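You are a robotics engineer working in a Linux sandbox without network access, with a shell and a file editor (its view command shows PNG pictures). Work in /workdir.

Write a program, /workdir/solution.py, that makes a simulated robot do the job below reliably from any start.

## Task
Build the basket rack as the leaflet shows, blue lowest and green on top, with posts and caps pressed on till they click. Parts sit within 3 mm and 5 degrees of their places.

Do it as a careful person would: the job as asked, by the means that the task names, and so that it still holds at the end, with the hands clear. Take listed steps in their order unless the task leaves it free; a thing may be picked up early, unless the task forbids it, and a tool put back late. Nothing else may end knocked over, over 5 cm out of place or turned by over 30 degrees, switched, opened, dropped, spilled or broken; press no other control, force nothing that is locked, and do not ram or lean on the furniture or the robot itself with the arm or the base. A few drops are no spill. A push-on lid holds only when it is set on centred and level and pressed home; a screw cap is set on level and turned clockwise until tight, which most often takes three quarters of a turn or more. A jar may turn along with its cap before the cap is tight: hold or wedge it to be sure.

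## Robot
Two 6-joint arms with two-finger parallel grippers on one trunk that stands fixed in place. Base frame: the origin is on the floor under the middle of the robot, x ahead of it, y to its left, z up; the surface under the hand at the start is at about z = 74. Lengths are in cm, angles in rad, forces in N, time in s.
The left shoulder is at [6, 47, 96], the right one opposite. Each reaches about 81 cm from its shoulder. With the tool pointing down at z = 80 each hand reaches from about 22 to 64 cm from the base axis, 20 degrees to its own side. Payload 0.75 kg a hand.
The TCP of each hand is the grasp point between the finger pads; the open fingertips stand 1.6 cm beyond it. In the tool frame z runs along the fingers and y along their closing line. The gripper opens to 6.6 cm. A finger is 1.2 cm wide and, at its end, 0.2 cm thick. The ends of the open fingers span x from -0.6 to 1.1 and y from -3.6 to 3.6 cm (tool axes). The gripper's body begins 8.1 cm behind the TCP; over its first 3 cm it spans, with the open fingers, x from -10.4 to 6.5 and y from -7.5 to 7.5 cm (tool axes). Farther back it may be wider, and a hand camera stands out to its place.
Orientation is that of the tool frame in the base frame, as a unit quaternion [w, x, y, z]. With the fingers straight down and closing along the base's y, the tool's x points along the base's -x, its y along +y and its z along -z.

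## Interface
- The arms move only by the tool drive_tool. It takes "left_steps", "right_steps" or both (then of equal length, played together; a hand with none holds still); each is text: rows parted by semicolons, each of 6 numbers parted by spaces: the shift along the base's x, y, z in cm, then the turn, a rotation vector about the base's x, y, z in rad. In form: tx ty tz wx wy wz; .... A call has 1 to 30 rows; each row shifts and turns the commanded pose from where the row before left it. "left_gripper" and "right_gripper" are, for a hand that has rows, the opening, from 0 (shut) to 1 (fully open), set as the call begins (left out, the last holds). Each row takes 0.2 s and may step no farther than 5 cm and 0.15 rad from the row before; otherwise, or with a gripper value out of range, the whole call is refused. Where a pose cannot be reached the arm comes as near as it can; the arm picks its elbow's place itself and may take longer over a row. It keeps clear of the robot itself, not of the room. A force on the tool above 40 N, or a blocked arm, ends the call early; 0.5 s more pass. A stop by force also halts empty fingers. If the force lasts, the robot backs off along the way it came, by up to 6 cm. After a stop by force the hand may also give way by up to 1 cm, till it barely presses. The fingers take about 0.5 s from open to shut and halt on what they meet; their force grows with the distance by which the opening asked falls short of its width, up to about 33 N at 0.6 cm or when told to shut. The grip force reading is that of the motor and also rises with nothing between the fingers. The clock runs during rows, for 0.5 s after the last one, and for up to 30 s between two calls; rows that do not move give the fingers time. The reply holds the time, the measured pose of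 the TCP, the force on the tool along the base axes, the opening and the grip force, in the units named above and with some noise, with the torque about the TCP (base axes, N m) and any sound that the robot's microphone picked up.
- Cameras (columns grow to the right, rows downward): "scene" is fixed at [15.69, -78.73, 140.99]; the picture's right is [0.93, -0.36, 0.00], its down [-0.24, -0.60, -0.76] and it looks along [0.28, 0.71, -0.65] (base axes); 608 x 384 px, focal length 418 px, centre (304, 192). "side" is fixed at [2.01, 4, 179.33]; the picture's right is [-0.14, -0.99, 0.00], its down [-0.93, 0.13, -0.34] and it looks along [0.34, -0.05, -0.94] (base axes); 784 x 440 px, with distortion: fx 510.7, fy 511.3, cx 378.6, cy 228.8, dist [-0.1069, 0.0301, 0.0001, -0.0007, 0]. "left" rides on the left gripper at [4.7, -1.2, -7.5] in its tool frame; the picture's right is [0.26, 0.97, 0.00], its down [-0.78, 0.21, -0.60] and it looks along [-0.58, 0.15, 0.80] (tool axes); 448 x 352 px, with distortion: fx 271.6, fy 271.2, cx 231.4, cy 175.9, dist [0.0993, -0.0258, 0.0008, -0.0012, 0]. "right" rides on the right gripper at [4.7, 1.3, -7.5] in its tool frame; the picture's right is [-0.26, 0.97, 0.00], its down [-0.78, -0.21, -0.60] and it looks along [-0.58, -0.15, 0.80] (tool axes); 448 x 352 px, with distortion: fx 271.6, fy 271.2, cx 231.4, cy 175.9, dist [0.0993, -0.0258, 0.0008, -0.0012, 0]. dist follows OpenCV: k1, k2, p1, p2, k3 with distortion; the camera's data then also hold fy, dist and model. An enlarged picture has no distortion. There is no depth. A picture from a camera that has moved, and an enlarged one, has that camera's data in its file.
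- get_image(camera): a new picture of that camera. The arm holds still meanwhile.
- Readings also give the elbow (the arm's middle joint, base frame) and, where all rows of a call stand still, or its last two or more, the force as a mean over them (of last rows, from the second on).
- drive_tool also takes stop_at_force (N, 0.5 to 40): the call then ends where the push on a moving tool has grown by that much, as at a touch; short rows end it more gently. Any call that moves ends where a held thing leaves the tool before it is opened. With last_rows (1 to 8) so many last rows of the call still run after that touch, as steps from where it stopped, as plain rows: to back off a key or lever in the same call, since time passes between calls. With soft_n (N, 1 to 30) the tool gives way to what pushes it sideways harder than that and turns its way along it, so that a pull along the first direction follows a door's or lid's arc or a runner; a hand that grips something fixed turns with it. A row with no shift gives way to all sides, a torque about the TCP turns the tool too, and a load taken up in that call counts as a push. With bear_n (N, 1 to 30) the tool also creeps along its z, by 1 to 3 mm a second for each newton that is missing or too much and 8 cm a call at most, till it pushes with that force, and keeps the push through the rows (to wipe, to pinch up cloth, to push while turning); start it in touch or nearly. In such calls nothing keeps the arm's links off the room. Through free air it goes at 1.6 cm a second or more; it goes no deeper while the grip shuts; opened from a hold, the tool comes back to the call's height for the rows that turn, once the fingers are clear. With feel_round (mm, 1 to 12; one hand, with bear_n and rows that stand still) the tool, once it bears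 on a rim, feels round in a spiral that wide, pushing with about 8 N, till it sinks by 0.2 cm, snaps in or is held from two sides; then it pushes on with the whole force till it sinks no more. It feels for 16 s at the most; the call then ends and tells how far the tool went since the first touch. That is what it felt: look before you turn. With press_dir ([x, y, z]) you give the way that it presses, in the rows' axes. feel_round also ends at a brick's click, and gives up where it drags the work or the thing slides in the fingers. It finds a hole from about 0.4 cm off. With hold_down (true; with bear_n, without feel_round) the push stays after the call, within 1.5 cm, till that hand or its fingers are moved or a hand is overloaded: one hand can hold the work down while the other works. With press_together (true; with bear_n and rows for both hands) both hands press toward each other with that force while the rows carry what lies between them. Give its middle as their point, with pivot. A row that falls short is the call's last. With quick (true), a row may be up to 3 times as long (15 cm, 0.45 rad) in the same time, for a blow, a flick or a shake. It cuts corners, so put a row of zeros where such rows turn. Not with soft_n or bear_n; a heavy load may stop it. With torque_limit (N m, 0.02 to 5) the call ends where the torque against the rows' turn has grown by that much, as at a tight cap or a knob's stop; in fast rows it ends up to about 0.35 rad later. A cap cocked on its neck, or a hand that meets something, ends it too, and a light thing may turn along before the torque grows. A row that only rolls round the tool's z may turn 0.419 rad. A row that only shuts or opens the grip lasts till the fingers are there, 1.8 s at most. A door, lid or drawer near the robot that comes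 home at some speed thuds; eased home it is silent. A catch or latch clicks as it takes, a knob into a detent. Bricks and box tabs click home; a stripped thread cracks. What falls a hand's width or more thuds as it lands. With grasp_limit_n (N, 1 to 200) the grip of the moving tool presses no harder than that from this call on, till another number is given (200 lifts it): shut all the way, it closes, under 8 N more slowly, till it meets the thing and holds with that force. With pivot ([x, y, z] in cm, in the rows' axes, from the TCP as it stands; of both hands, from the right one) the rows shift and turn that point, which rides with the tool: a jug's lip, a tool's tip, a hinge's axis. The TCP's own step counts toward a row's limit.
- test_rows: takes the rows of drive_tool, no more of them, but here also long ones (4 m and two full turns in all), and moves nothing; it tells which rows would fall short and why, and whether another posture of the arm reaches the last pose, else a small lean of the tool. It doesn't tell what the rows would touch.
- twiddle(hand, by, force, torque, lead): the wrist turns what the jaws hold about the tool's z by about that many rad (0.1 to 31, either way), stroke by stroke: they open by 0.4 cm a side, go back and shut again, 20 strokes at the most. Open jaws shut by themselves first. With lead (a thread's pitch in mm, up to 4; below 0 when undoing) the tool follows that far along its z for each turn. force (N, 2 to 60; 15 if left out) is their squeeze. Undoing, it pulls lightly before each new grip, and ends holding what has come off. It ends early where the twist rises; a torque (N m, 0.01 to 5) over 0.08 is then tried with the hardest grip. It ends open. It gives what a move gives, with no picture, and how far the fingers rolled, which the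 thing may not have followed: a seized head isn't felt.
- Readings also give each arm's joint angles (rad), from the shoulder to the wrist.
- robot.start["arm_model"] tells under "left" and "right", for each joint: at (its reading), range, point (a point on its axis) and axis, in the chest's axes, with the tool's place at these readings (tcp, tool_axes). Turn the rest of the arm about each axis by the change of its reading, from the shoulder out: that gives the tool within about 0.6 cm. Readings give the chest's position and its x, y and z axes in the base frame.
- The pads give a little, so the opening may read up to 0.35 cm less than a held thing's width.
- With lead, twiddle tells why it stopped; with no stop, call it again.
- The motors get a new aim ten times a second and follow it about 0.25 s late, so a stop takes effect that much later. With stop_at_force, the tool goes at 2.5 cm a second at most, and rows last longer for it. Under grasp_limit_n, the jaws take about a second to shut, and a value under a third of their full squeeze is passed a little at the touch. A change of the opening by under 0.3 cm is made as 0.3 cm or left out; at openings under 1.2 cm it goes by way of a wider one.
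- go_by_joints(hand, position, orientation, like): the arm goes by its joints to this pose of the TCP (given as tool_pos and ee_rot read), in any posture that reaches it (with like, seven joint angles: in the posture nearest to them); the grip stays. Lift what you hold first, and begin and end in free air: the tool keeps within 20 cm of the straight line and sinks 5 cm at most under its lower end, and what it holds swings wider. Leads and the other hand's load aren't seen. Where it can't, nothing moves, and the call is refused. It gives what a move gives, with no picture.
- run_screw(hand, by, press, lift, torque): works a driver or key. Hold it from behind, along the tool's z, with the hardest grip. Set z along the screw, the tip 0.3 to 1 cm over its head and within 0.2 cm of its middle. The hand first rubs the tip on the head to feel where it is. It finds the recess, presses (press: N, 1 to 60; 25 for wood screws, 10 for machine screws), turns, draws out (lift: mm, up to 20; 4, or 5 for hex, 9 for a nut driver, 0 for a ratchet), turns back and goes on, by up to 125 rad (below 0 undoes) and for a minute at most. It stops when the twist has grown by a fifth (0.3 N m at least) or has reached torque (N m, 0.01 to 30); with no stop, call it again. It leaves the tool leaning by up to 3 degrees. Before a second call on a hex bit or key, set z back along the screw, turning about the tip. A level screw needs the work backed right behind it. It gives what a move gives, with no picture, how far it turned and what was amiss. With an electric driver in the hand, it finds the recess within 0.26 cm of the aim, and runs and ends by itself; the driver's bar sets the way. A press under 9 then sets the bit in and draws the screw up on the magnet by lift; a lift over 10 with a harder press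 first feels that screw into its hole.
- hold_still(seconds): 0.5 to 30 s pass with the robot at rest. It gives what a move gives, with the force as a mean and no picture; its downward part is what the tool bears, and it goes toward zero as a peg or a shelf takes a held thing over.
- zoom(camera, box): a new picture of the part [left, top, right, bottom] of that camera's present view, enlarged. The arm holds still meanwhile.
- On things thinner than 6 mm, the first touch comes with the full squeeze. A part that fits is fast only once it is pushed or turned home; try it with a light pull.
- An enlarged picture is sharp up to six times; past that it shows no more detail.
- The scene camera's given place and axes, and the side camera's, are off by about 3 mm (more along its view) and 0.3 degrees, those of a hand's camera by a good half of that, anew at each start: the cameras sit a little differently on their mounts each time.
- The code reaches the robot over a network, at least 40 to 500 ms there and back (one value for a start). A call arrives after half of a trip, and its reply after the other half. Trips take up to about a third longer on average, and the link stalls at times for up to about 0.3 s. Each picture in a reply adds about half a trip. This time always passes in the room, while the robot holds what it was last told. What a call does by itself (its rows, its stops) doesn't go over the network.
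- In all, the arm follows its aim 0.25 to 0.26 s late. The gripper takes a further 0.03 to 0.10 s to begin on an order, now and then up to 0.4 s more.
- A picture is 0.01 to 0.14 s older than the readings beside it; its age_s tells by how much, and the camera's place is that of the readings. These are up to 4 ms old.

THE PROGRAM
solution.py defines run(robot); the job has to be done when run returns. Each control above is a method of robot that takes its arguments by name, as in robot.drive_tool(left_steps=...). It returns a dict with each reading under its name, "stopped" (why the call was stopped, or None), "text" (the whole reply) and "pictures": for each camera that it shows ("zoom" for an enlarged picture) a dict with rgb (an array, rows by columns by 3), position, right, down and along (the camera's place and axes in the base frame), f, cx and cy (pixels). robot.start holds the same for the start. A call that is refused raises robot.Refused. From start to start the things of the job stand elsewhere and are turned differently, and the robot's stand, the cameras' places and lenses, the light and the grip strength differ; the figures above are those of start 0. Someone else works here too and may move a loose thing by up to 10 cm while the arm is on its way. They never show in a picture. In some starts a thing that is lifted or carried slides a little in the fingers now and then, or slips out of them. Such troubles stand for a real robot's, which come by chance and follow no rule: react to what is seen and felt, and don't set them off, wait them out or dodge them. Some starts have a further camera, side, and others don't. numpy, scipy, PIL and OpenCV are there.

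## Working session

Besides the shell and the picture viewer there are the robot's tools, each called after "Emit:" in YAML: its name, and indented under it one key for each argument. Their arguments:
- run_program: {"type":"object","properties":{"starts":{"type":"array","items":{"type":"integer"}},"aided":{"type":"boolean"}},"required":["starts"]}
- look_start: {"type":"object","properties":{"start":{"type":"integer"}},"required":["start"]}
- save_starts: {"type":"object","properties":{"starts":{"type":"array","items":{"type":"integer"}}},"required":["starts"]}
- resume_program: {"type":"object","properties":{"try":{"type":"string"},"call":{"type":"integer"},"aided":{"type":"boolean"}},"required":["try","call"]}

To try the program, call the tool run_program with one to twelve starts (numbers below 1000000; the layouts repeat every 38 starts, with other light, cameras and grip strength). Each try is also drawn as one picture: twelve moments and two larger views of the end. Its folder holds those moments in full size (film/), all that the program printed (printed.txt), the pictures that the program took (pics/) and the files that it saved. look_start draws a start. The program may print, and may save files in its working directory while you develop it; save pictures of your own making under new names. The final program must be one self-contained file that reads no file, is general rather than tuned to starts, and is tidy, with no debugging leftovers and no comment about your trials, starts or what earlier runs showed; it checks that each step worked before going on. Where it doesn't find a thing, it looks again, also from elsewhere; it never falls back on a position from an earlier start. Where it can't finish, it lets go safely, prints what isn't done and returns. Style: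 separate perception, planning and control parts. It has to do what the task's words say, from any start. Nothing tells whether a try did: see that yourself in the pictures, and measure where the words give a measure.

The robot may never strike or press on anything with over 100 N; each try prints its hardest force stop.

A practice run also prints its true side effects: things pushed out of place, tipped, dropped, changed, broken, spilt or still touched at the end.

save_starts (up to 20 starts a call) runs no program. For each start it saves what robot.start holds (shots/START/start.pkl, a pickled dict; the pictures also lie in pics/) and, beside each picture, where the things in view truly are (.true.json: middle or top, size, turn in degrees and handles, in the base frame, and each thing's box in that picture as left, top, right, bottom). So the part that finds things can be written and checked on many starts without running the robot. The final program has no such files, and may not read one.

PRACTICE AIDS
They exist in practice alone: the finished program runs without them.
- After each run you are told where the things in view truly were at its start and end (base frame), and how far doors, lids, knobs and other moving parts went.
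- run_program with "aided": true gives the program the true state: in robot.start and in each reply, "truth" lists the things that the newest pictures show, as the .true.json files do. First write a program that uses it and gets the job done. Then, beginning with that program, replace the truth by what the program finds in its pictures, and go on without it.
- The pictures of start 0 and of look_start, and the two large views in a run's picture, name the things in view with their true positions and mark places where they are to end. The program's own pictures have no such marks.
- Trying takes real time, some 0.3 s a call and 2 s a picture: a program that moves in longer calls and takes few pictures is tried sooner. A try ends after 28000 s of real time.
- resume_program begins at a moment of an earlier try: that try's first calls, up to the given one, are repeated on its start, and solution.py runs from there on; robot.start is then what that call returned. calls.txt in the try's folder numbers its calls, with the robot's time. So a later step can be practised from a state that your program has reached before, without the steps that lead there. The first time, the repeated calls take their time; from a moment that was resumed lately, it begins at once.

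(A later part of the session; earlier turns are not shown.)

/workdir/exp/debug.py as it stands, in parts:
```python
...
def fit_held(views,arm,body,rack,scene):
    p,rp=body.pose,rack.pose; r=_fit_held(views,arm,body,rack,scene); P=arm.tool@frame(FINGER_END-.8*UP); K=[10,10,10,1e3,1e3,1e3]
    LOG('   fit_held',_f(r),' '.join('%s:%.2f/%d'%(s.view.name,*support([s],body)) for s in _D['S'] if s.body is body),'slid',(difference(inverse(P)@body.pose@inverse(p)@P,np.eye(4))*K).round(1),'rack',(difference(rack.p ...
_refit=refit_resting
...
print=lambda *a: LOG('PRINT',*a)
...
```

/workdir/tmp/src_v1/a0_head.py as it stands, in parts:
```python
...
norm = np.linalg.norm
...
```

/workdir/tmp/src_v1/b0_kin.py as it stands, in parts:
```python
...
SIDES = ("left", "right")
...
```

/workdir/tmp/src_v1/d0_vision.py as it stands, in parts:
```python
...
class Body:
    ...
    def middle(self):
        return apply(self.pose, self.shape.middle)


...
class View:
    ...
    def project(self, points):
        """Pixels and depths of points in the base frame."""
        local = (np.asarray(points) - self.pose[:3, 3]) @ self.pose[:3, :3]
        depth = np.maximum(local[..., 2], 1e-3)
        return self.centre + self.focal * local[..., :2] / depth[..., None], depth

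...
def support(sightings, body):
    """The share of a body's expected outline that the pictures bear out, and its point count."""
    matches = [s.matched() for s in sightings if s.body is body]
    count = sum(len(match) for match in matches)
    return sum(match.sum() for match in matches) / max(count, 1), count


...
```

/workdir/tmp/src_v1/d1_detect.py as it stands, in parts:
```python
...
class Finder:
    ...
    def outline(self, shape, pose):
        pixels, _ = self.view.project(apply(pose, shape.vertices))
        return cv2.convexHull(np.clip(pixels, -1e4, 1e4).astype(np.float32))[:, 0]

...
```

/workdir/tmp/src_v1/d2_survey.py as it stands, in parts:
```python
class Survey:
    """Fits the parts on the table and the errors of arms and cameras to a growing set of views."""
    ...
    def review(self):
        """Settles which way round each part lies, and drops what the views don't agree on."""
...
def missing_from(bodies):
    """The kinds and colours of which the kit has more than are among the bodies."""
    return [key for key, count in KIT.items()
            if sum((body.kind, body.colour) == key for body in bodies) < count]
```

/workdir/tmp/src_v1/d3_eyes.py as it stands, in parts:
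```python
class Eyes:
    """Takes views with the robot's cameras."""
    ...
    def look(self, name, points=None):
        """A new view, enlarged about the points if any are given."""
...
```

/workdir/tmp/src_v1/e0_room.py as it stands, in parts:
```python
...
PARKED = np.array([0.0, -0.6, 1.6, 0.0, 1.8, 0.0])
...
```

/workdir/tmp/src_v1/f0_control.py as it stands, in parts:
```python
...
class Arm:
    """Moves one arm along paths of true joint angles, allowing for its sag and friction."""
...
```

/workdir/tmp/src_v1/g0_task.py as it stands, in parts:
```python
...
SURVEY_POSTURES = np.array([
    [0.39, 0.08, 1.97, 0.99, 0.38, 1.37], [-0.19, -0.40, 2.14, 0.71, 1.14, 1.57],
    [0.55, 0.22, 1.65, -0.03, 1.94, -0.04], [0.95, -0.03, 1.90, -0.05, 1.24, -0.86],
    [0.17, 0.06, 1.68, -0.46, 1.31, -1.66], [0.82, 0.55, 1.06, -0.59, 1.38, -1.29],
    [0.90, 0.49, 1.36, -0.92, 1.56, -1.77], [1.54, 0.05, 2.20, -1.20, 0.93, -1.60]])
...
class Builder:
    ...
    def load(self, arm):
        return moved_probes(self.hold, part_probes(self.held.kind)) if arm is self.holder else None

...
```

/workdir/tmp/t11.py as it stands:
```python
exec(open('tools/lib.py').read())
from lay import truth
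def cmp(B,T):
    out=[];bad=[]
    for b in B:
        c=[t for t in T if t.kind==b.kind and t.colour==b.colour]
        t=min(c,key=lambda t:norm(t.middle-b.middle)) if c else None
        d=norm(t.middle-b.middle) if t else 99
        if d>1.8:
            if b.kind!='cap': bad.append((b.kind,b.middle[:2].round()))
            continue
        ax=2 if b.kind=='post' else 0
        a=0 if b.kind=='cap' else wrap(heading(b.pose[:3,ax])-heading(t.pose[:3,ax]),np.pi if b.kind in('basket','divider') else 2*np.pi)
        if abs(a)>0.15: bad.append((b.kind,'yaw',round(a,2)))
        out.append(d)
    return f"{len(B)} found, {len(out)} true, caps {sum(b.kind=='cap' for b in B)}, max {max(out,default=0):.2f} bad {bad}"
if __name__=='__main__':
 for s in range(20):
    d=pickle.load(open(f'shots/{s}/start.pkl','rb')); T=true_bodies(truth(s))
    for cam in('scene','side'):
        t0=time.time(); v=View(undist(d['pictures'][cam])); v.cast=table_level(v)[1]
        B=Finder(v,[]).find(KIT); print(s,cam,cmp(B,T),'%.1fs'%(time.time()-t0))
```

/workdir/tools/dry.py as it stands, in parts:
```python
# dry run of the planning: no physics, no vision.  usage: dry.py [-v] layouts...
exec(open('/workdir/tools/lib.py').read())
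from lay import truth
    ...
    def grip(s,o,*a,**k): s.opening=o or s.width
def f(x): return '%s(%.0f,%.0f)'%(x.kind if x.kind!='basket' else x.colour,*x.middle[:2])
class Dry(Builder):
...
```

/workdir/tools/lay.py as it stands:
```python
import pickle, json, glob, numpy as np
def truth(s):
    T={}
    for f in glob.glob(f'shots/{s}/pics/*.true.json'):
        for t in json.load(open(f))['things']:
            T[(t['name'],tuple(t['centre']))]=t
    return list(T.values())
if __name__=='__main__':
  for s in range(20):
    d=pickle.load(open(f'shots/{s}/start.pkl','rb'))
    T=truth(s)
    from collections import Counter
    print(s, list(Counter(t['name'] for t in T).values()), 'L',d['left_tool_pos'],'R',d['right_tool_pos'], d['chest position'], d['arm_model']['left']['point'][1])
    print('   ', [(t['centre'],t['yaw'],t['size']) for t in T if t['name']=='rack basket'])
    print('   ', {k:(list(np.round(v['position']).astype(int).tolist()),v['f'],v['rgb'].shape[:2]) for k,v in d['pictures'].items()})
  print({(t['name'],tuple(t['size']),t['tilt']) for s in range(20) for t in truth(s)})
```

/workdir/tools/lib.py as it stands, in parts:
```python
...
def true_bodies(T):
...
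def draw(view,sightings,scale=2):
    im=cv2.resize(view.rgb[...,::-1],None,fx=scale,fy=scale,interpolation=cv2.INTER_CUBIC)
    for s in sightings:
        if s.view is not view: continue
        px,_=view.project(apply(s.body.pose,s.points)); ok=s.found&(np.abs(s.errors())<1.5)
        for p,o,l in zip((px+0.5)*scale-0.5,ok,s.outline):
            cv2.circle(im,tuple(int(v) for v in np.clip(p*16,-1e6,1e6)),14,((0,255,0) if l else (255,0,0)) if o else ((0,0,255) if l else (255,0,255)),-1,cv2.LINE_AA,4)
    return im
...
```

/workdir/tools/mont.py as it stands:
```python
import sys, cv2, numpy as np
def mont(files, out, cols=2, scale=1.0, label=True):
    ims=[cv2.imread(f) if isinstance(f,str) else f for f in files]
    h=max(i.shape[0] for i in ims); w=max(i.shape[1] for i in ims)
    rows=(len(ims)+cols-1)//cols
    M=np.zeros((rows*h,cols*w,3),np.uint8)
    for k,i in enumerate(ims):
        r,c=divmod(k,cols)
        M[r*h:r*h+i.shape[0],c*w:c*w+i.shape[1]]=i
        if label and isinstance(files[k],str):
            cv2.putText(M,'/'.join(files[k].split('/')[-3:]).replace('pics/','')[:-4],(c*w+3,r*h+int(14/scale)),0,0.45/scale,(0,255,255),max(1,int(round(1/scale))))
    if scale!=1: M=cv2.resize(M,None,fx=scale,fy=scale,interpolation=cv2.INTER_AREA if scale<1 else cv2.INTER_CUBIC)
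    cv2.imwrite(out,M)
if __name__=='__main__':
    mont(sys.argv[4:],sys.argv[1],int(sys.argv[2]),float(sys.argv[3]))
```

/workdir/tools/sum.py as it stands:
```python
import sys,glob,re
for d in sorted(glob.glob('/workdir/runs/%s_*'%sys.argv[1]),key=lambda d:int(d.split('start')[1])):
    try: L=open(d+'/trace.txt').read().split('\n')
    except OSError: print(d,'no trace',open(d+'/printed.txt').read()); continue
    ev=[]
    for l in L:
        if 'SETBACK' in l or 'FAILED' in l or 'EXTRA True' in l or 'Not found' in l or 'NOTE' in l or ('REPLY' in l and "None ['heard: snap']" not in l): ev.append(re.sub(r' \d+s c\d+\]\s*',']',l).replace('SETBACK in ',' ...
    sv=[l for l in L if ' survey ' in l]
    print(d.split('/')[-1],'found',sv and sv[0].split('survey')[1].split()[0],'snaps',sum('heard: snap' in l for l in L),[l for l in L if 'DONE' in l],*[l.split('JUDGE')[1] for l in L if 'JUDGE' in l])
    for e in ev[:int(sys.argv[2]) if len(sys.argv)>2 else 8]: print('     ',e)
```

Emit:
run_program:
  starts: [3,4,5,6,7,8,9,11]
  aided: true

```text
start 3: the program ran to its end; ended at 481 s after 331 calls; force stops 0; side effects: rack post4 is still touched; rack post4 does not stay where it was left; picture: runs/014_start3/film.png
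truly, at the start (base frame, cm): rack basket middle [55.0, 0.8, 76.8], turned -59.0 degrees; rack basket middle [54.0, 32.0, 76.8], turned -90.0 degrees; rack basket middle [61.8, -24.6, 76.8], turned 0.0 degrees; basket divider middle [34.1, -0.2, 76.0], turned -66.0 degrees; hook-on cup middle [30.8, 29.7, 76.5], turned -13.0 degrees; hook-on cup middle [46.0, -30.9, 76.5], turned 0.0 degrees; rack post middle [52.6, 49.6, 75.0], turned -63.0 degrees; rack post middle [33.8, 10.8, 75.0], turned 141.0 degrees; rack post middle [39.1, 21.5, 75.0], turned -82.0 degrees; rack post middle [39.0, 44.7, 75.0], turned -109.0 degrees; rack post middle [33.9, -20.0, 75.0], turned 8.0 degrees; rack post middle [35.2, -39.8, 75.0], turned 103.0 degrees; rack post middle [36.0, -26.6, 75.0], turned -39.0 degrees; rack post middle [56.9, -38.9, 75.0], turned -61.0 degrees; corner cap middle [40.4, 33.6, 75.2], turned 63.0 degrees; corner cap middle [29.5, -11.9, 75.2], turned 171.0 degrees
truly, at the end (base frame, cm): rack basket middle [36.5, 1.9, 76.9], turned -89.0 degrees; rack basket middle [54.0, 32.0, 76.8], turned -90.0 degrees; rack basket middle [61.8, -24.6, 76.8], turned 0.0 degrees; basket divider middle [46.4, -39.9, 76.0], turned 0.0 degrees; hook-on cup middle [30.8, 29.7, 76.5], turned -13.0 degrees; hook-on cup middle [46.0, -30.9, 76.5], turned 0.0 degrees; rack post middle [52.6, 49.6, 75.0], turned -63.0 degrees; rack post middle [41.5, 43.1, 75.0], turned 153.0 degrees; rack post middle [39.1, 21.5, 75.0], turned -82.0 degrees; rack post middle [39.0, 44.7, 75.0], turned -109.0 degrees; rack post middle [29.8, 11.5, 85.6], turned -68.0 degrees; rack post middle [30.2, -7.6, 82.6], turned -29.0 degrees; rack post middle [43.0, -7.4, 82.6], turned -74.0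 degrees; rack post middle [56.9, -38.9, 75.0], turned -61.0 degrees; corner cap middle [40.4, 33.6, 75.2], turned 63.0 degrees; corner cap middle [29.5, -11.9, 75.2], turned 171.0 degrees

start 4: the program ran to its end; ended at 1340 s after 1185 calls; force stops 0; side effects: none; picture: runs/014_start4/film.png
truly, at the start (base frame, cm): rack basket middle [52.0, -7.0, 76.8], turned -90.0 degrees; rack basket middle [55.0, 23.1, 76.8], turned -90.0 degrees; rack basket middle [59.6, -36.5, 76.8], turned 167.0 degrees; basket divider middle [33.6, 12.3, 76.0], turned 142.0 degrees; hook-on cup middle [30.2, 22.9, 76.5], turned -140.0 degrees; hook-on cup middle [41.9, -32.7, 76.5], turned 64.0 degrees; rack post middle [43.9, 9.7, 75.0], turned -82.0 degrees; rack post middle [30.7, 3.1, 75.0], turned -159.0 degrees; rack post middle [41.6, 24.4, 75.0], turned 79.0 degrees; rack post middle [31.5, 42.3, 75.0], turned 123.0 degrees; rack post middle [36.3, -6.7, 75.0], turned 148.0 degrees; rack post middle [41.2, -22.4, 75.0], turned -123.0 degrees; rack post middle [41.0, -44.8, 75.0], turned -64.0 degrees; rack post middle [31.1, -24.3, 75.0], turned -113.0 degrees; corner cap middle [64.5, 9.0, 75.2], turned -78.0 degrees; corner cap middle [40.7, 0.3, 75.2], turned 68.0 degrees
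truly, at the end (base frame, cm): rack basket middle [36.1, -7.1, 76.9], turned -93.0 degrees; rack basket middle [36.1, -7.1, 88.4], turned -93.0 degrees; rack basket middle [36.2, -7.2, 99.9], turned -93.0 degrees; basket divider middle [33.6, 12.3, 76.0], turned 142.0 degrees; hook-on cup middle [30.2, 22.9, 76.5], turned -140.0 degrees; hook-on cup middle [41.9, -32.7, 76.5], turned 64.0 degrees; rack post middle [30.2, 2.6, 94.1], turned 86.0 degrees; rack post middle [42.0, -16.8, 82.6], turned 78.0 degrees; rack post middle [30.2, 2.6, 82.6], turned 32.0 degrees; rack post middle [43.0, 2.0, 94.1], turned 163.0 degrees; rack post middle [42.9, 2.0, 82.6], turned 89.0 degrees; rack post middle [42.0, -16.8, 94.1], turned -53.0 degrees; rack post middle [29.2, -16.1, 82.6], turned 102.0 degrees; rack post middle [29.3, -16.2, 94.1], turned 138.0 degrees; corner cap middle [29.3, -16.3, 102.7], turned -126.0 degrees; corner cap middle [30.2, 2.5, 102.7], turned -51.0 degrees

start 5: the program ran to its end; ended at 1558 s after 970 calls; force stops 0; side effects: none; picture: runs/014_start5/film.png
truly, at the start (base frame, cm): rack basket middle [49.1, 1.0, 76.8], turned -176.0 degrees; rack basket middle [53.4, 34.3, 76.8], turned -89.0 degrees; rack basket middle [58.7, -40.0, 76.8], turned 110.0 degrees; basket divider middle [32.5, 7.0, 76.0], turned -71.0 degrees; hook-on cup middle [33.7, 22.0, 76.5], turned 84.0 degrees; hook-on cup middle [30.0, -11.3, 76.5], turned 29.0 degrees; rack post middle [67.2, 21.6, 75.0], turned 94.0 degrees; rack post middle [35.4, 33.2, 75.0], turned -91.0 degrees; rack post middle [28.3, 37.7, 75.0], turned 11.0 degrees; rack post middle [45.5, 15.2, 75.0], turned -13.0 degrees; rack post middle [33.2, -40.0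, 75.0], turned -35.0 degrees; rack post middle [43.2, -25.4, 75.0], turned 66.0 degrees; rack post middle [59.9, -22.7, 75.0], turned 9.0 degrees; rack post middle [33.0, -21.6, 75.0], turned 26.0 degrees; corner cap middle [28.2, 45.0, 75.2], turned -140.0 degrees; corner cap middle [46.9, -13.1, 75.2], turned 22.0 degrees
truly, at the end (base frame, cm): rack basket middle [36.8, -1.4, 76.9], turned 90.0 degrees; rack basket middle [36.8, -1.5, 88.4], turned -90.0 degrees; rack basket middle [58.7, -40.0, 76.8], turned 110.0 degrees; basket divider middle [43.2, 27.4, 76.0], turned -30.0 degrees; hook-on cup middle [33.7, 22.0, 76.5], turned 84.0 degrees; hook-on cup middle [34.4, -31.1, 76.5], turned 30.0 degrees; rack post middle [43.2, 7.9, 94.1], turned 72.0 degrees; rack post middle [35.4, 33.2, 75.0], turned -91.0 degrees; rack post middle [43.2, 7.9, 82.6], turned 60.0 degrees; rack post middle [30.4, 7.9, 94.1], turned -160.0 degrees; rack post middle [30.4, -10.8, 82.6], turned -16.0 degrees; rack post middle [43.2, -10.9, 82.6], turned -59.0 degrees; rack post middle [43.2, -10.9, 94.1], turned -61.0 degrees; rack post middle [30.4, 8.0, 82.6], turned -60.0 degrees; corner cap middle [28.2, 45.0, 75.2], turned -140.0 degrees; corner cap middle [46.1, -13.8, 75.2], turned 48.0 degrees

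start 6: the program ran to its end; ended at 1283 s after 1003 calls; force stops 0; side effects: none; picture: runs/014_start6/film.png
truly, at the start (base frame, cm): rack basket middle [56.6, 3.5, 76.8], turned 2.0 degrees; rack basket middle [54.9, 23.9, 76.8], turned -87.0 degrees; rack basket middle [64.3, -31.7, 76.8], turned 22.0 degrees; basket divider middle [66.2, -7.8, 76.0], turned -2.0 degrees; hook-on cup middle [36.1, 21.9, 76.5], turned 84.0 degrees; hook-on cup middle [44.3, -29.2, 76.5], turned -75.0 degrees; rack post middle [39.0, 1.1, 75.0], turned 83.0 degrees; rack post middle [32.7, 14.4, 75.0], turned 158.0 degrees; rack post middle [38.0, 41.1, 75.0], turned -144.0 degrees; rack post middle [36.7, 30.7, 75.0], turned 47.0 degrees; rack post middle [39.0, -13.8, 75.0], turned -27.0 degrees; rack post middle [29.4, -11.5, 75.0], turned 102.0 degrees; rack post middle [40.3, -40.8, 75.0], turned 10.0 degrees; rack post middle [51.0, -47.7, 75.0], turned -119.0 degrees; corner cap middle [50.0, -15.1, 75.2], turned -99.0 degrees; corner cap middle [42.3, 11.6, 75.2], turned 60.0 degrees
truly, at the end (base frame, cm): rack basket middle [41.9, -1.6, 76.9], turned 90.0 degrees; rack basket middle [42.0, -1.6, 88.4], turned -90.0 degrees; rack basket middle [42.0, -1.7, 99.9], turned 90.0 degrees; basket divider middle [66.2, -7.8, 76.0], turned -2.0 degrees; hook-on cup middle [36.1, 21.9, 76.5], turned 84.0 degrees; hook-on cup middle [43.2, -27.9, 76.5], turned -150.0 degrees; rack post middle [35.5, -10.9, 94.1], turned -57.0 degrees; rack post middle [48.4, 7.8, 94.1], turned 74.0 degrees; rack post middle [35.6, 7.9, 94.1], turned -151.0 degrees; rack post middle [48.4, 7.8, 82.6], turned 106.0 degrees; rack post middle [35.6, 7.9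, 82.6], turned -68.0 degrees; rack post middle [48.2, -11.0, 82.6], turned 150.0 degrees; rack post middle [48.3, -11.0, 94.1], turned -76.0 degrees; corner cap middle [48.3, -11.1, 102.7], turned -149.0 degrees; corner cap middle [48.4, 7.7, 102.7], turned 102.0 degrees; corner cap middle [35.6, 7.8, 102.7], turned 125.0 degrees

start 7: the program ran to its end; ended at 1005 s after 715 calls; force stops 0; side effects: none; picture: runs/014_start7/film.png
truly, at the start (base frame, cm): rack basket middle [47.0, -2.0, 76.8], turned -90.0 degrees; rack basket middle [47.6, 27.8, 76.8], turned -95.0 degrees; rack basket middle [65.1, -29.6, 76.8], turned -29.0 degrees; basket divider middle [22.6, -9.5, 76.0], turned -80.0 degrees; hook-on cup middle [30.6, 45.8, 76.5], turned 79.0 degrees; hook-on cup middle [36.2, -30.0, 76.5], turned 54.0 degrees; rack post middle [25.8, 24.4, 75.0], turned 149.0 degrees; rack post middle [28.7, 34.0, 75.0], turned -41.0 degrees; rack post middle [34.6, 12.8, 75.0], turned -102.0 degrees; rack post middle [53.0, 11.4, 75.0], turned 41.0 degrees; rack post middle [47.5, -26.3, 75.0], turned -56.0 degrees; rack post middle [26.5, 3.8, 75.0], turned -165.0 degrees; rack post middle [36.3, -17.4, 75.0], turned -60.0 degrees; rack post middle [34.3, -40.4, 75.0], turned -163.0 degrees; corner cap middle [35.8, 24.5, 75.2], turned 83.0 degrees; corner cap middle [42.2, 13.1, 75.2], turned 173.0 degrees
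truly, at the end (base frame, cm): rack basket middle [41.7, -1.9, 76.9], turned -111.0 degrees; rack basket middle [41.8, -1.9, 88.4], turned -111.0 degrees; rack basket middle [41.8, -1.9, 99.9], turned 68.0 degrees; basket divider middle [22.6, -9.5, 76.0], turned -80.0 degrees; hook-on cup middle [30.6, 45.8, 76.5], turned 79.0 degrees; hook-on cup middle [36.2, -30.0, 76.5], turned 54.0 degrees; rack post middle [51.2, 4.5, 94.1], turned 83.0 degrees; rack post middle [39.2, 9.2, 82.6], turned -153.0 degrees; rack post middle [44.3, -13.0, 94.1], turned 98.0 degrees; rack post middle [39.3, 9.2, 94.1], turned 48.0 degrees; rack post middle [44.3, -12.9, 82.6], turned -67.0 degrees; rack post middle [51.1, 4.6, 82.6], turned 83.0 degrees; rack post middle [32.4, -8.3, 82.6], turned -52.0 degrees; rack post middle [32.4, -8.3, 94.1], turned -66.0 degrees; corner cap middle [51.2, 4.5, 102.7], turned -121.0 degrees; corner cap middle [39.3, 9.2, 102.7], turned -154.0 degrees

start 8: the program ran to its end; ended at 370 s after 252 calls; force stops 0; side effects: none; picture: runs/014_start8/film.png
truly, at the start (base frame, cm): rack basket middle [54.9, -2.1, 76.8], turned -82.0 degrees; rack basket middle [61.3, 32.3, 76.8], turned -76.0 degrees; rack basket middle [66.5, -29.4, 76.8], turned -137.0 degrees; basket divider middle [38.6, 6.1, 76.0], turned -86.0 degrees; hook-on cup middle [34.5, 25.6, 76.5], turned 54.0 degrees; hook-on cup middle [40.8, -50.0, 76.5], turned 116.0 degrees; rack post middle [32.7, 15.3, 75.0], turned 2.0 degrees; rack post middle [37.4, 39.5, 75.0], turned 114.0 degrees; rack post middle [47.3, 28.3, 75.0], turned -78.0 degrees; rack post middle [45.9, 42.1, 75.0], turned -60.0 degrees; rack post middle [45.5, -39.6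, 75.0], turned -146.0 degrees; rack post middle [38.6, -24.3, 75.0], turned 54.0 degrees; rack post middle [29.6, -26.4, 75.0], turned 85.0 degrees; rack post middle [34.0, -36.8, 75.0], turned -140.0 degrees; corner cap middle [42.6, 0.2, 75.2], turned -172.0 degrees; corner cap middle [61.3, 15.3, 75.2], turned -91.0 degrees
truly, at the end (base frame, cm): rack basket middle [38.8, 1.7, 78.4], turned -80.0 degrees; rack basket middle [61.3, 32.3, 76.8], turned -76.0 degrees; rack basket middle [66.5, -29.4, 76.8], turned -137.0 degrees; basket divider middle [44.5, -26.7, 76.0], turned 30.0 degrees; hook-on cup middle [34.5, 25.6, 76.5], turned 54.0 degrees; hook-on cup middle [40.8, -50.0, 76.5], turned 116.0 degrees; rack post middle [41.6, 28.4, 75.1], turned 173.0 degrees; rack post middle [37.4, 39.5, 75.0], turned 114.0 degrees; rack post middle [47.3, 28.3, 75.0], turned -78.0 degrees; rack post middle [45.9, 42.1, 75.0], turned -60.0 degrees; rack post middle [45.5, -39.6, 75.0], turned -146.0 degrees; rack post middle [38.6, -24.3, 75.0], turned 54.0 degrees; rack post middle [29.6, -26.4, 75.0], turned 85.0 degrees; rack post middle [34.0, -36.8, 75.0], turned -140.0 degrees; corner cap middle [61.3, 15.3, 75.2], turned -91.0 degrees; corner cap middle [43.0, -16.4, 75.2], turned -25.0 degrees

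start 9: the program ran to its end; ended at 358 s after 256 calls; force stops 0; side effects: rack post5 is still touched; picture: runs/014_start9/film.png
truly, at the start (base frame, cm): rack basket middle [42.4, -0.1, 76.8], turned -180.0 degrees; rack basket middle [45.6, 34.3, 76.8], turned -95.0 degrees; rack basket middle [50.5, -32.5, 76.8], turned -81.0 degrees; basket divider middle [25.0, 16.8, 76.0], turned 1.0 degrees; hook-on cup middle [25.6, 46.7, 76.5], turned 124.0 degrees; hook-on cup middle [20.8, -21.8, 76.5], turned -170.0 degrees; rack post middle [52.8, 19.7, 75.0], turned -1.0 degrees; rack post middle [38.1, 17.2, 75.0], turned 149.0 degrees; rack post middle [30.7, 33.5, 75.0], turned -131.0 degrees; rack post middle [23.1, 30.7, 75.0], turned 90.0 degrees; rack post middle [23.0, -8.2, 75.0], turned 92.0 degrees; rack post middle [45.5, -15.3, 75.0], turned 132.0 degrees; rack post middle [32.4, -25.4, 75.0], turned -134.0 degrees; rack post middle [26.9, -40.5, 75.0], turned -48.0 degrees; corner cap middle [34.0, -15.3, 75.2], turned -174.0 degrees; corner cap middle [22.4, 0.6, 75.2], turned -58.0 degrees
truly, at the end (base frame, cm): rack basket middle [38.2, 1.4, 76.9], turned 88.0 degrees; rack basket middle [45.6, 34.3, 76.8], turned -95.0 degrees; rack basket middle [50.5, -32.5, 76.8], turned -81.0 degrees; basket divider middle [25.0, 16.8, 76.0], turned 1.0 degrees; hook-on cup middle [25.6, 46.7, 76.5], turned 124.0 degrees; hook-on cup middle [20.8, -21.8, 76.5], turned -170.0 degrees; rack post middle [52.8, 19.7, 75.0], turned -1.0 degrees; rack post middle [38.1, 17.2, 75.0], turned 149.0 degrees; rack post middle [32.2, 11.0, 82.6], turned 28.0 degrees; rack post middle [23.1, 30.7, 75.0], turned 90.0 degrees;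 rack post middle [23.0, -8.2, 75.0], turned 92.0 degrees; rack post middle [44.3, -8.1, 85.6], turned -75.0 degrees; rack post middle [32.4, -25.4, 75.0], turned -134.0 degrees; rack post middle [31.5, -7.7, 82.6], turned 133.0 degrees; corner cap middle [34.0, -15.3, 75.2], turned -174.0 degrees; corner cap middle [22.4, 0.6, 75.2], turned -58.0 degrees

start 11: the program ran to its end; ended at 516 s after 315 calls; force stops 0; side effects: none; picture: runs/014_start11/film.png
truly, at the start (base frame, cm): rack basket middle [59.1, -2.3, 76.8], turned -172.0 degrees; rack basket middle [57.1, 25.5, 76.8], turned 180.0 degrees; rack basket middle [64.3, -29.3, 76.8], turned 20.0 degrees; basket divider middle [36.2, 10.5, 76.0], turned -172.0 degrees; hook-on cup middle [34.3, 40.0, 76.5], turned -80.0 degrees; hook-on cup middle [30.2, -2.6, 76.5], turned 119.0 degrees; rack post middle [38.4, 30.0, 75.0], turned 81.0 degrees; rack post middle [53.5, 12.5, 75.0], turned 126.0 degrees; rack post middle [31.6, 21.0, 75.0], turned -96.0 degrees; rack post middle [47.2, 37.4, 75.0], turned -17.0 degrees; rack post middle [28.5, -30.4, 75.0], turned -99.0 degrees; rack post middle [39.9, 2.3, 75.0], turned -57.0 degrees; rack post middle [55.3, -45.2, 75.0], turned 171.0 degrees; rack post middle [38.1, -25.9, 75.0], turned 79.0 degrees; corner cap middle [41.3, 22.3, 75.2], turned 9.0 degrees; corner cap middle [41.2, -5.4, 75.2], turned -17.0 degrees
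truly, at the end (base frame, cm): rack basket middle [36.7, 2.4, 76.8], turned -78.0 degrees; rack basket middle [57.1, 25.5, 76.8], turned 180.0 degrees; rack basket middle [64.3, -29.3, 76.8], turned 20.0 degrees; basket divider middle [46.3, 14.0, 76.0], turned 121.0 degrees; hook-on cup middle [34.3, 40.0, 76.5], turned -80.0 degrees; hook-on cup middle [46.2, -33.9, 76.5], turned 0.0 degrees; rack post middle [38.4, 30.0, 75.0], turned 81.0 degrees; rack post middle [53.5, 12.5, 75.0], turned 126.0 degrees; rack post middle [31.6, 21.0, 75.0], turned -96.0 degrees; rack post middle [47.2, 37.4, 75.0], turned -17.0 degrees; rack post middle [28.5, 10.2, 82.6], turned -64.0 degrees; rack post middle [32.5, -8.1, 82.6], turned -22.0 degrees; rack post middle [45.0, -5.4, 82.6], turned -64.0 degrees; rack post middle [39.3, -26.1, 75.1], turned -11.0 degrees; corner cap middle [41.3, 22.3, 75.2], turned 9.0 degrees; corner cap middle [46.1, -41.2, 75.2], turned -132.0 degrees
```

```bash
cd /workdir; python tools/sum.py 014
```

```text
014_start3 found 17 snaps 2 ["    try: b.build(); LOG('DONE')"]  16 FAIL ['divider 429.6mm 1deg tilt0', 'post 396.3mm 0deg tilt90', 'basket 366.4mm 89deg tilt0']
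      [138]pick the fingers shut to 1.05 cm on the post
      [226]seat_held the post doesn't show in the fingers
      [260]seat_held the post doesn't show in the fingers
      [293]seat_held the post doesn't show in the fingers
      [327]seat_held the post doesn't show in the fingers
      [327]FAILED Setback('too many setbacks')
014_start4 found 17 snaps 11 ["    try: b.build(); LOG('DONE')"]  16 FAIL ['divider 305.2mm 35deg tilt0', 'cup 302.5mm 43deg tilt0', 'cup 275.7mm 67deg tilt0']
      [634]seat_held the cap doesn't go into its seat
      [892]mount no grasp on the cap is in reach
      [989]mount no grasp on the cap is in reach
      [1086]mount no grasp on the cap is in reach
      [1181]mount no grasp on the cap is in reach
      [1181]FAILED Setback('too many setbacks')
014_start5 found 17 snaps 7 ["    try: b.build(); LOG('DONE')"]  16 FAIL ['basket 442.9mm 20deg tilt0', 'cap 404.9mm 0deg tilt0', 'divider 318.8mm 30deg tilt0']
      [79]check_on the basket isn't where it was
      [229]PRINT Not found: white post
      [563]mount the part is missing
      [775]mount no grasp on the post is in reach
      [868]mount no grasp on the post is in reach
      [966]mount no grasp on the post is in reach
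      [966]FAILED Setback('too many setbacks')
014_start6 found 18 snaps 12 ["    try: b.build(); LOG('DONE')"]  17 FAIL ['divider 341.7mm 2deg tilt0', 'cup 272.3mm 150deg tilt0', 'cup 265.5mm 96deg tilt0']
      [451]check_on the basket isn't where it was
      [718]mount no grasp on the divider is in reach
      [812]mount no grasp on the divider is in reach
      [905]mount no grasp on the divider is in reach
      [999]mount no grasp on the divider is in reach
      [999]FAILED Setback('too many setbacks')
014_start7 found 18 snaps 12 ["    try: b.build(); LOG('DONE')"]  16 FAIL ['cup 462.5mm 79deg tilt0', 'divider 311.6mm 58deg tilt0', 'cup 288.1mm 76deg tilt0']
      [107]seat_held the post doesn't show in the fingers
      [596]pick the right arm has no clear way
      [677]pick the left arm has no clear way
      [689]pick the left arm has no clear way
      [700]pick the left arm has no clear way
      [711]pick the left arm has no clear way
      [711]FAILED Setback('too many setbacks')
014_start8 found 17 snaps 0 ["    try: b.build(); LOG('DONE')"]  17 FAIL ['basket 416.8mm 57deg tilt0', 'cup 404.9mm 106deg tilt0', 'basket 380.2mm 4deg tilt0']
      [94]set_down something is under the basket
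      [187]set_down something is under the basket
      [214]set_down something is under the basket
      [248]check_on the basket isn't where it was
      [248]FAILED Setback('too many setbacks')
014_start9 found 17 snaps 2 ["    try: b.build(); LOG('DONE')"]  16 FAIL ['cup 363.1mm 54deg tilt0', 'basket 360.6mm 11deg tilt0', 'basket 337.2mm 3deg tilt0']
      [155]seat_held the post doesn't show in the fingers
      [187]seat_held the post doesn't show in the fingers
      [220]seat_held the post doesn't show in the fingers
      [252]seat_held the post doesn't show in the fingers
      [252]FAILED Setback('too many setbacks')
014_start11 found 18 snaps 3 ["    try: b.build(); LOG('DONE')"]  16 FAIL ['cup 757.0mm 10deg tilt0', 'post 623.1mm 0deg tilt90', 'post 585.6mm 0deg tilt90']
      [235]seat_held the post doesn't show in the fingers
      [268]seat_held the post doesn't show in the fingers
      [301]seat_held the post doesn't show in the fingers
      [311]check_on the post isn't where it was
      [311]FAILED Setback('too many setbacks')
```

```bash
cd /workdir; for x in 3:226 9:155 11:235 7:107; do grep "^\[${x#*:} .*fit_held" runs/014_start${x%:*}/trace.txt | cut -c1-170; done; python - <<'EOF'
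import cv2,numpy as np
ims=[cv2.imread(f'/workdir/runs/014_start{s}/fit{n:04d}.jpg') for s,n in ((3,226),(9,155),(11,235),(7,107))]
W=max(i.shape[1] for i in ims)
cv2.imwrite('/workdir/tmp/m.png',np.vstack([np.pad(i,((0,0),(0,W-i.shape[1]),(0,0))) for i in ims]))
EOF
cat tmp/t12.py; ls runs/014_start3/pics | head -8; cat runs/014_start3/pics/$(ls runs/014_start3/pics | grep json | sed -n 8p); head -12 runs/014_start3/calls.txt | cut -c1-150
```

```text
[226 330s c19]    fit_held [0.32 0.98] scene:0.05/58 right:0.20/128 slid [ 0.6  0.7  1.1  4.8  4.4 -9.4] rack [ 2.2  1.5  0.1 12.2]
[155 219s c17]    fit_held [0.31 0.99] scene:0.13/39 right:0.00/104 slid [ 0.7  1.6 -0.4  2.5 -1.1 -9. ] rack [  3.5   0.2  -0.1 -23.2]
[235 391s c21]    fit_held [0.36 0.94] scene:0.00/4 right:0.15/131 side:0.00/8 slid [-0.3  0.7  0.  -0.9  0.6  1.4] rack [ 1.  -0.8  0.3  6.8]
[107 163s c12]    fit_held [0.39 0.98] left:0.14/116 side:0.00/46 slid [ 0.2 -0.4 -0.4 -1.  -4.8  3.9] rack [ 0.7  0.5 -0.2 -0.1]
exec(open('tmp/t11.py').read().split("if __name__")[0])
for s in (0,1,4,13):
    L=pickle.load(open(f'runs/004_start{s}/log.pkl','rb')); st=pickle.load(open(f'shots/{s}/start.pkl','rb')); T=true_bodies(truth(s))
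    M={h:ArmModel(h,st) for h in SIDES}; t0=time.time()
    S=Survey()
    p=[e for e in L if e['kind']=='pic' and e['cam']=='scene'][0]['pic']
    S.add(View(p,Placement.near(camera_pose(p),[.4]*3+[.005]*3)),True); print(s,cmp(S.bodies,T))
    for h in SIDES:
        E=[e for e in L if e['kind']=='pic' and e['cam']==h and e['tag']=='cal'][::5]
        for e in E:
            p=undist(e['pic']); m=M[h]; q=m.joints(camera_pose(p)@inverse(m.mount),m.from_readings(e['r'][h+'_joint angles']))
            v=View(p,m.camera_placement(q).then(Placement.near(np.eye(4),[.04]*3+[.0013]*3))); v.screens=[(finger_shape(6.6,.2),inverse(m.mount))]
            u=v.placement.uncertainty(); S.add(v); print('  ',h,np.round(u,4),len(S.postponed),cmp(S.bodies,T)) if s==1 else 0
    print('  ',cmp(S.bodies,T),len(S.postponed),time.time()-t0); S.review(); print('  ',cmp(S.bodies,T),S.missing(),time.time()-t0)
    for h in SIDES: print(M[h].errors.value)
000_left.json
000_left.png
000_right.json
000_right.png
000_scene.json
000_scene.png
000_side.json
000_side.png
{"position": [36.15, 41.88, 114.98], "right": [-0.7921, -0.61, 0.0229], "down": [-0.6096, 0.7887, -0.0796], "along": [0.0305, -0.0769, -0.9965], "f": 280.7, "cx": 227.2, "cy": 176.1, "age_s": 0.048}1 0.8 s go_by_joints
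2 3.6 s drive_tool
3 4.5 s go_by_joints
4 8.0 s drive_tool
5 8.2 s zoom
6 9.0 s zoom
7 14.0 s drive_tool
8 14.1 s zoom
9 16.7 s drive_tool
10 16.9 s zoom
11 22.2 s drive_tool
12 22.4 s zoom
```

View /workdir/tmp/m.png

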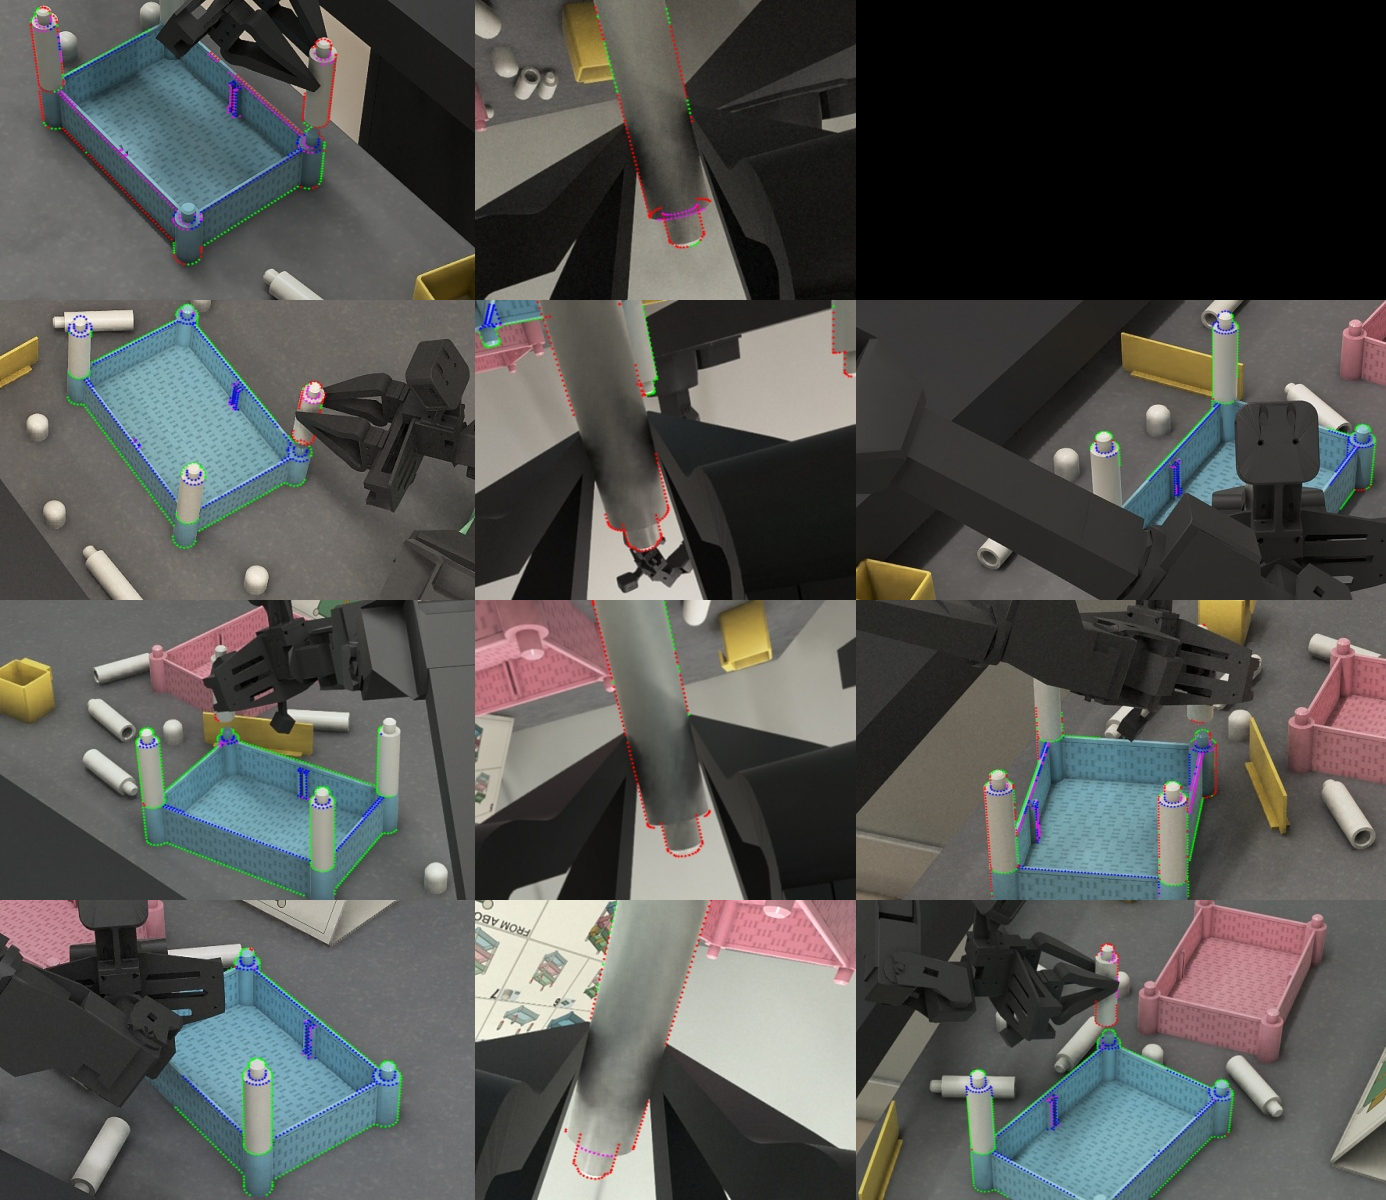

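```bash
cd /workdir; for s in 3 4 5 6 7 9 11; do echo "$s: $(grep -o 'site.*' runs/014_start$s/trace.txt | head -1) $(awk '/seat_held </{printf "| "; f=1} / grip /{f=0} f&&/ lower /{printf "%s ", $NF}' runs/014_start$s/trace.txt)"; done; awk -F'[][ ]' '$2>=545 && $2<=600' runs/014_start4/trace.txt | cut -c1-180 | grep -v nudge | head -30
```

```text
3: site [36.5  1.5] 1.57 | 0.09 0.13 | -0.07 0.18 | -0.02 | -0.01 | -0.04 | 
4: site [35. -6.] 1.57 | 0.34 -0.07 0.03 | -0.06 0.13 | -0.23 0.08 | 0.41 0.01 0.51 | -0.11 0.01 | -0.16 0.10 | 0.05 0.13 | -0.10 0.14 | -0.41 0.09 | -0.09 0.03 | 0.54 0.44 0.53 0.38 -0.07 | 0.10 0.10 | -0.31 0.12 | 1.21 0.43 -0.29 0.07 
5: site [36.5 -1.5] 1.57 | 0.07 0.08 | -0.01 -0.00 | -0.05 0.11 | -0.00 0.11 | 0.04 0.01 | -0.00 0.12 | -0.03 0.23 | -0.07 0.13 
6: site [41.  -1.5] 1.57 | -0.08 0.05 | 0.34 0.05 0.11 | 0.05 0.12 | 0.53 -0.03 0.20 | 0.05 0.11 | 0.00 0.06 | 0.08 0.12 | -0.16 0.04 | -0.01 0.22 | 0.02 0.06 | -0.02 0.14 | -0.05 0.09 | -0.04 0.15 | -0.04 0.12 
7: site [41.  -1.5] 1.21 | 0.06 0.15 | -0.05 | 0.37 -0.08 0.04 | 0.06 0.09 | -0.12 0.11 | -0.02 -0.03 | -0.28 0.04 | -0.02 0.15 | 0.12 0.04 | -0.38 0.12 | 0.05 -0.07 | -0.10 0.14 | 0.41 -0.16 0.16 | -0.11 0.11 | -0.04 0.08 
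9: site [38.   1.5] 1.57 | 0.07 0.11 | 0.39 -0.27 0.09 | -0.11 | -0.03 | 0.10 | 
11: site [36.5  1.5] 1.75 | -0.15 0.09 | -0.06 0.12 | 0.06 0.08 | -0.02 | 0.03 | -0.05 
[546 682s c33]    fit_held [0.69 1.00] scene:0.54/26 left:0.45/53 side:0.50/18 slid [ -0.7  -0.7   0.7   5.5 -51.6   2.4] rack [ 1.1 -0.5 -0.4 -0.3]
[546 682s c33]    seated_tool err mm/mrad [ -1.    0.9  17.3  37.4 -37.6   2.4]
[553 689s c34]    fit_held [0.61 0.99] scene:0.07/29 left:0.09/45 side:0.29/28 slid [  0.    0.1   0.3   3.1 -18.9   1.7] rack [ 0.2 -0.4 -0.2  0.1]
[553 689s c34]    seated_tool err mm/mrad [  1.3  -0.7  20.    4.8 -25.1   6.1]
[560 699s c34]    lower 0.54
[564 700s c35]    fit_held [0.59 0.99] scene:0.07/27 left:0.09/44 side:0.30/27 slid [-0.1  0.2  0.6  5.7 32.9  3.3] rack [-0.7 -0.1  0.3  3.3]
[564 700s c35]    seated_tool err mm/mrad [  2.8  -1.8  23.  -45.    7.6  -2.4]
[571 707s c37]    fit_held [0.69 1.00] scene:0.10/29 left:0.09/44 side:0.28/25 slid [  1.    0.2  -0.7   1.9 128.8   0.7] rack [-2.   1.  -0.   0.4]
[571 707s c37]    seated_tool err mm/mrad [   1.9   -0.9   15.6 -107.5   71.     3.1]
[579 715s c37]    fit_held [0.98 1.00] scene:1.00/26 left:0.96/54 side:1.00/7 slid [  0.2   0.4  -2.    3.4 -75.8   1.5] rack [ 0.1  1.5  1.1 -0.1]
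[579 715s c37]    seated_tool err mm/mrad [  0.8  -3.1  20.8  51.6 -50.2  -1.8]
[585 719s c37]    fit_held [0.92 0.99] scene:1.00/27 left:0.89/57 side:0.87/15 slid [ -0.   -0.   -0.1  -0.7 -23.3  -0.4] rack [-0.   0.3 -0.1 -0.1]
[585 719s c37]    seated_tool err mm/mrad [ -0.5  -0.5  18.1  17.9 -12.7  -1.8]
[595 731s c37]    lower 0.44
[599 732s c39]    fit_held [0.68 1.00] scene:0.15/27 left:0.21/52 side:0.32/22 slid [ -1.1  -1.    1.1   6.  -32.7   2.5] rack [ 2.1 -1.  -0.9 -0.4]
[599 732s c39]    seated_tool err mm/mrad [  1.   -2.8  25.3  11.6 -33.   -6. ]
```

```bash
cd /workdir; cat > tools/resurvey.py <<'EOF'
# replays the survey of recorded runs.  usage: resurvey.py [-v] rundirs...
exec(open('/workdir/tools/lib.py').read())
import json
from lay import truth
V='-v' in sys.argv
def pic(d,name):
    p=json.load(open(f'{d}/pics/{name}.json')); p['rgb']=cv2.imread(f'{d}/pics/{name}.png')[...,::-1].copy(); return p
def f(x): return '%s(%.0f,%.0f)'%(x.kind if x.kind!='basket' else x.colour,*x.middle[:2])
def setup(d):
    n=int(d.split('start')[1]); st=dict(pickle.load(open(f'{d}/state.pkl','rb'))['start']) if os.path.exists(f'{d}/state.pkl') else pickle.load(open(f'/workdir/shots/{n}/start.pkl','rb'))
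    names=sorted((os.path.basename(x)[:-5] for x in glob.glob(f'{d}/pics/*zoom.json')),key=lambda x:int(x.split('_')[0]))
    class R:
        start=st
        def zoom(s,**k): return {'pictures':{'zoom':pic(d,names.pop(0))}}
    arms={h:Arm(R(),h) for h in SIDES}
    for a in arms.values(): a.read_q=PARKED.copy()
    return n,arms,Eyes(R(),arms)
def replay(d):
    n,arms,eyes=setup(d); S=Survey(); T=true_bodies(truth(n%38))
    def add(v,t=False):
        old=set(S.bodies); S.add(v,t)
        if V: print('   ',v.name,len(S.postponed),[f(b) for b in S.bodies if b not in old])
    for c in eyes.fixed: add(eyes.look(c),True)
    for h,a in arms.items():
        for q in SURVEY_POSTURES: a.read_q=q*a.model.signs; add(eyes.look(h))
        a.read_q=PARKED.copy()
    pre=S.bodies; S.review()
    near=lambda b,L: min([norm(b.middle-o.middle) for o in L if o.kind==b.kind]+[99])
    print(d,len(S.bodies),'postponed',len(S.postponed),'dropped',[f(b) for b in pre if near(b,S.bodies)>1],'not found',[f(b) for b in T if near(b,S.bodies)>1],missing_from(S.bodies),'maxerr %.2f'%max(near(b,S.bodies) for b in T if near(b,S.bodies)<1))
    return S,T
if __name__=='__main__':
    for d in sys.argv[1:]:
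        if d!='-v': replay(d)
EOF
python tools/resurvey.py runs/014_start{3,4,5,8,9}
```

```text
runs/014_start3 17 postponed 0 dropped [] not found [] [('cap', 'white')] maxerr 0.54
runs/014_start4 17 postponed 0 dropped ['post(70,4)'] not found [] [('cap', 'white')] maxerr 0.30
runs/014_start5 17 postponed 0 dropped ['cap(35,33)', 'cap(47,-13)'] not found ['post(35,33)', 'cap(47,-13)'] [('post', 'white')] maxerr 0.35
runs/014_start8 17 postponed 0 dropped ['cap(38,40)', 'cap(39,38)'] not found ['post(37,40)'] [('post', 'white')] maxerr 0.69
runs/014_start9 17 postponed 0 dropped ['post(73,-53)', 'post(75,9)', 'post(75,-53)', 'cap(73,-42)'] not found ['cap(22,1)'] [('cap', 'white')] maxerr 0.29
```

```bash
cd /workdir; cat > tmp/t20.py <<'EOF'
exec(open('tools/resurvey.py').read().split("if __name__")[0])
ims=[]
for s in (3,4,5,8,9):
    S,T=replay(f'runs/014_start{s}')
    print('  ',' '.join('%s:%.2f/%d'%(f(b),np.mean(sh),len(sh)) for b in S.bodies if b.colour=='white' for sh in [[support([x],b)[0] for x in S.sightings if x.body is b and x.outline.sum()>=8]]))
    if s in (3,4,9):
        v=S.views[1 if S.views[1].name=='side' else 0]; im=draw(v,S.sightings,2); p=v.project(np.array([b.middle for b in S.bodies]))[0]*2; a,b=np.maximum(p.min(0)-50,0).astype(int),(p.max(0)+50).astype(int)
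        im=im[a[1]:b[1],a[0]:b[0]]; ims.append(cv2.resize(im,(700,im.shape[0]*700//im.shape[1])))
cv2.imwrite('tmp/m.png',np.vstack(ims))
EOF
python tmp/t20.py | cut -c1-330
```

```text
runs/014_start3 17 postponed 0 dropped [] not found [] [('cap', 'white')] maxerr 0.54
   post(53,50):0.94/4 post(40,45):0.96/6 post(39,22):0.90/8 post(36,-40):0.81/7 post(34,-20):0.79/9 post(36,-27):0.86/7 post(57,-39):0.85/6 cap(51,18):0.83/5 cap(41,34):0.81/7 post(34,11):0.80/6 cap(30,-12):0.77/6
runs/014_start4 17 postponed 0 dropped ['post(70,4)'] not found [] [('cap', 'white')] maxerr 0.30
   post(41,-45):0.80/7 post(41,-22):0.91/8 post(31,-24):0.91/9 post(37,-7):0.87/9 post(31,3):0.88/9 post(44,10):0.89/8 post(42,24):0.84/9 post(32,42):0.82/7 cap(41,0):0.72/8 cap(52,6):0.84/8 cap(65,9):0.87/5
runs/014_start5 17 postponed 0 dropped ['cap(35,33)', 'cap(47,-13)'] not found ['post(35,33)', 'cap(47,-13)'] [('post', 'white')] maxerr 0.35
   post(33,-40):0.90/7 post(60,-23):0.87/8 post(43,-25):0.89/8 post(33,-21):0.85/8 post(46,15):0.85/10 post(67,22):0.90/7 cap(36,37):0.71/7 post(28,38):0.82/7 cap(28,45):0.89/5 cap(51,-20):0.70/6 cap(42,-37):0.81/7
runs/014_start8 17 postponed 0 dropped ['cap(38,40)', 'cap(39,38)'] not found ['post(37,40)'] [('post', 'white')] maxerr 0.69
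   post(46,-40):0.85/8 post(35,-37):0.88/7 post(39,-24):0.89/7 post(30,-26):0.92/7 post(48,28):0.96/9 post(46,42):0.96/7 post(33,15):0.90/9 cap(62,15):0.91/7 cap(43,0):0.78/8 cap(44,-16):0.83/7 cap(31,-9):0.83/7
runs/014_start9 17 postponed 0 dropped ['post(73,-53)', 'post(75,9)', 'post(75,-53)', 'cap(73,-42)'] not found ['cap(22,1)'] [('cap', 'white')] maxerr 0.29
   post(33,-25):0.90/8 post(46,-15):0.89/10 post(23,-8):0.84/7 post(38,17):0.89/9 post(53,20):0.93/10 post(31,34):0.89/8 post(23,31):0.86/7 cap(34,-15):0.83/6 cap(49,14):0.89/7 post(27,-40):0.80/5 cap(26,10):0.81/7
```

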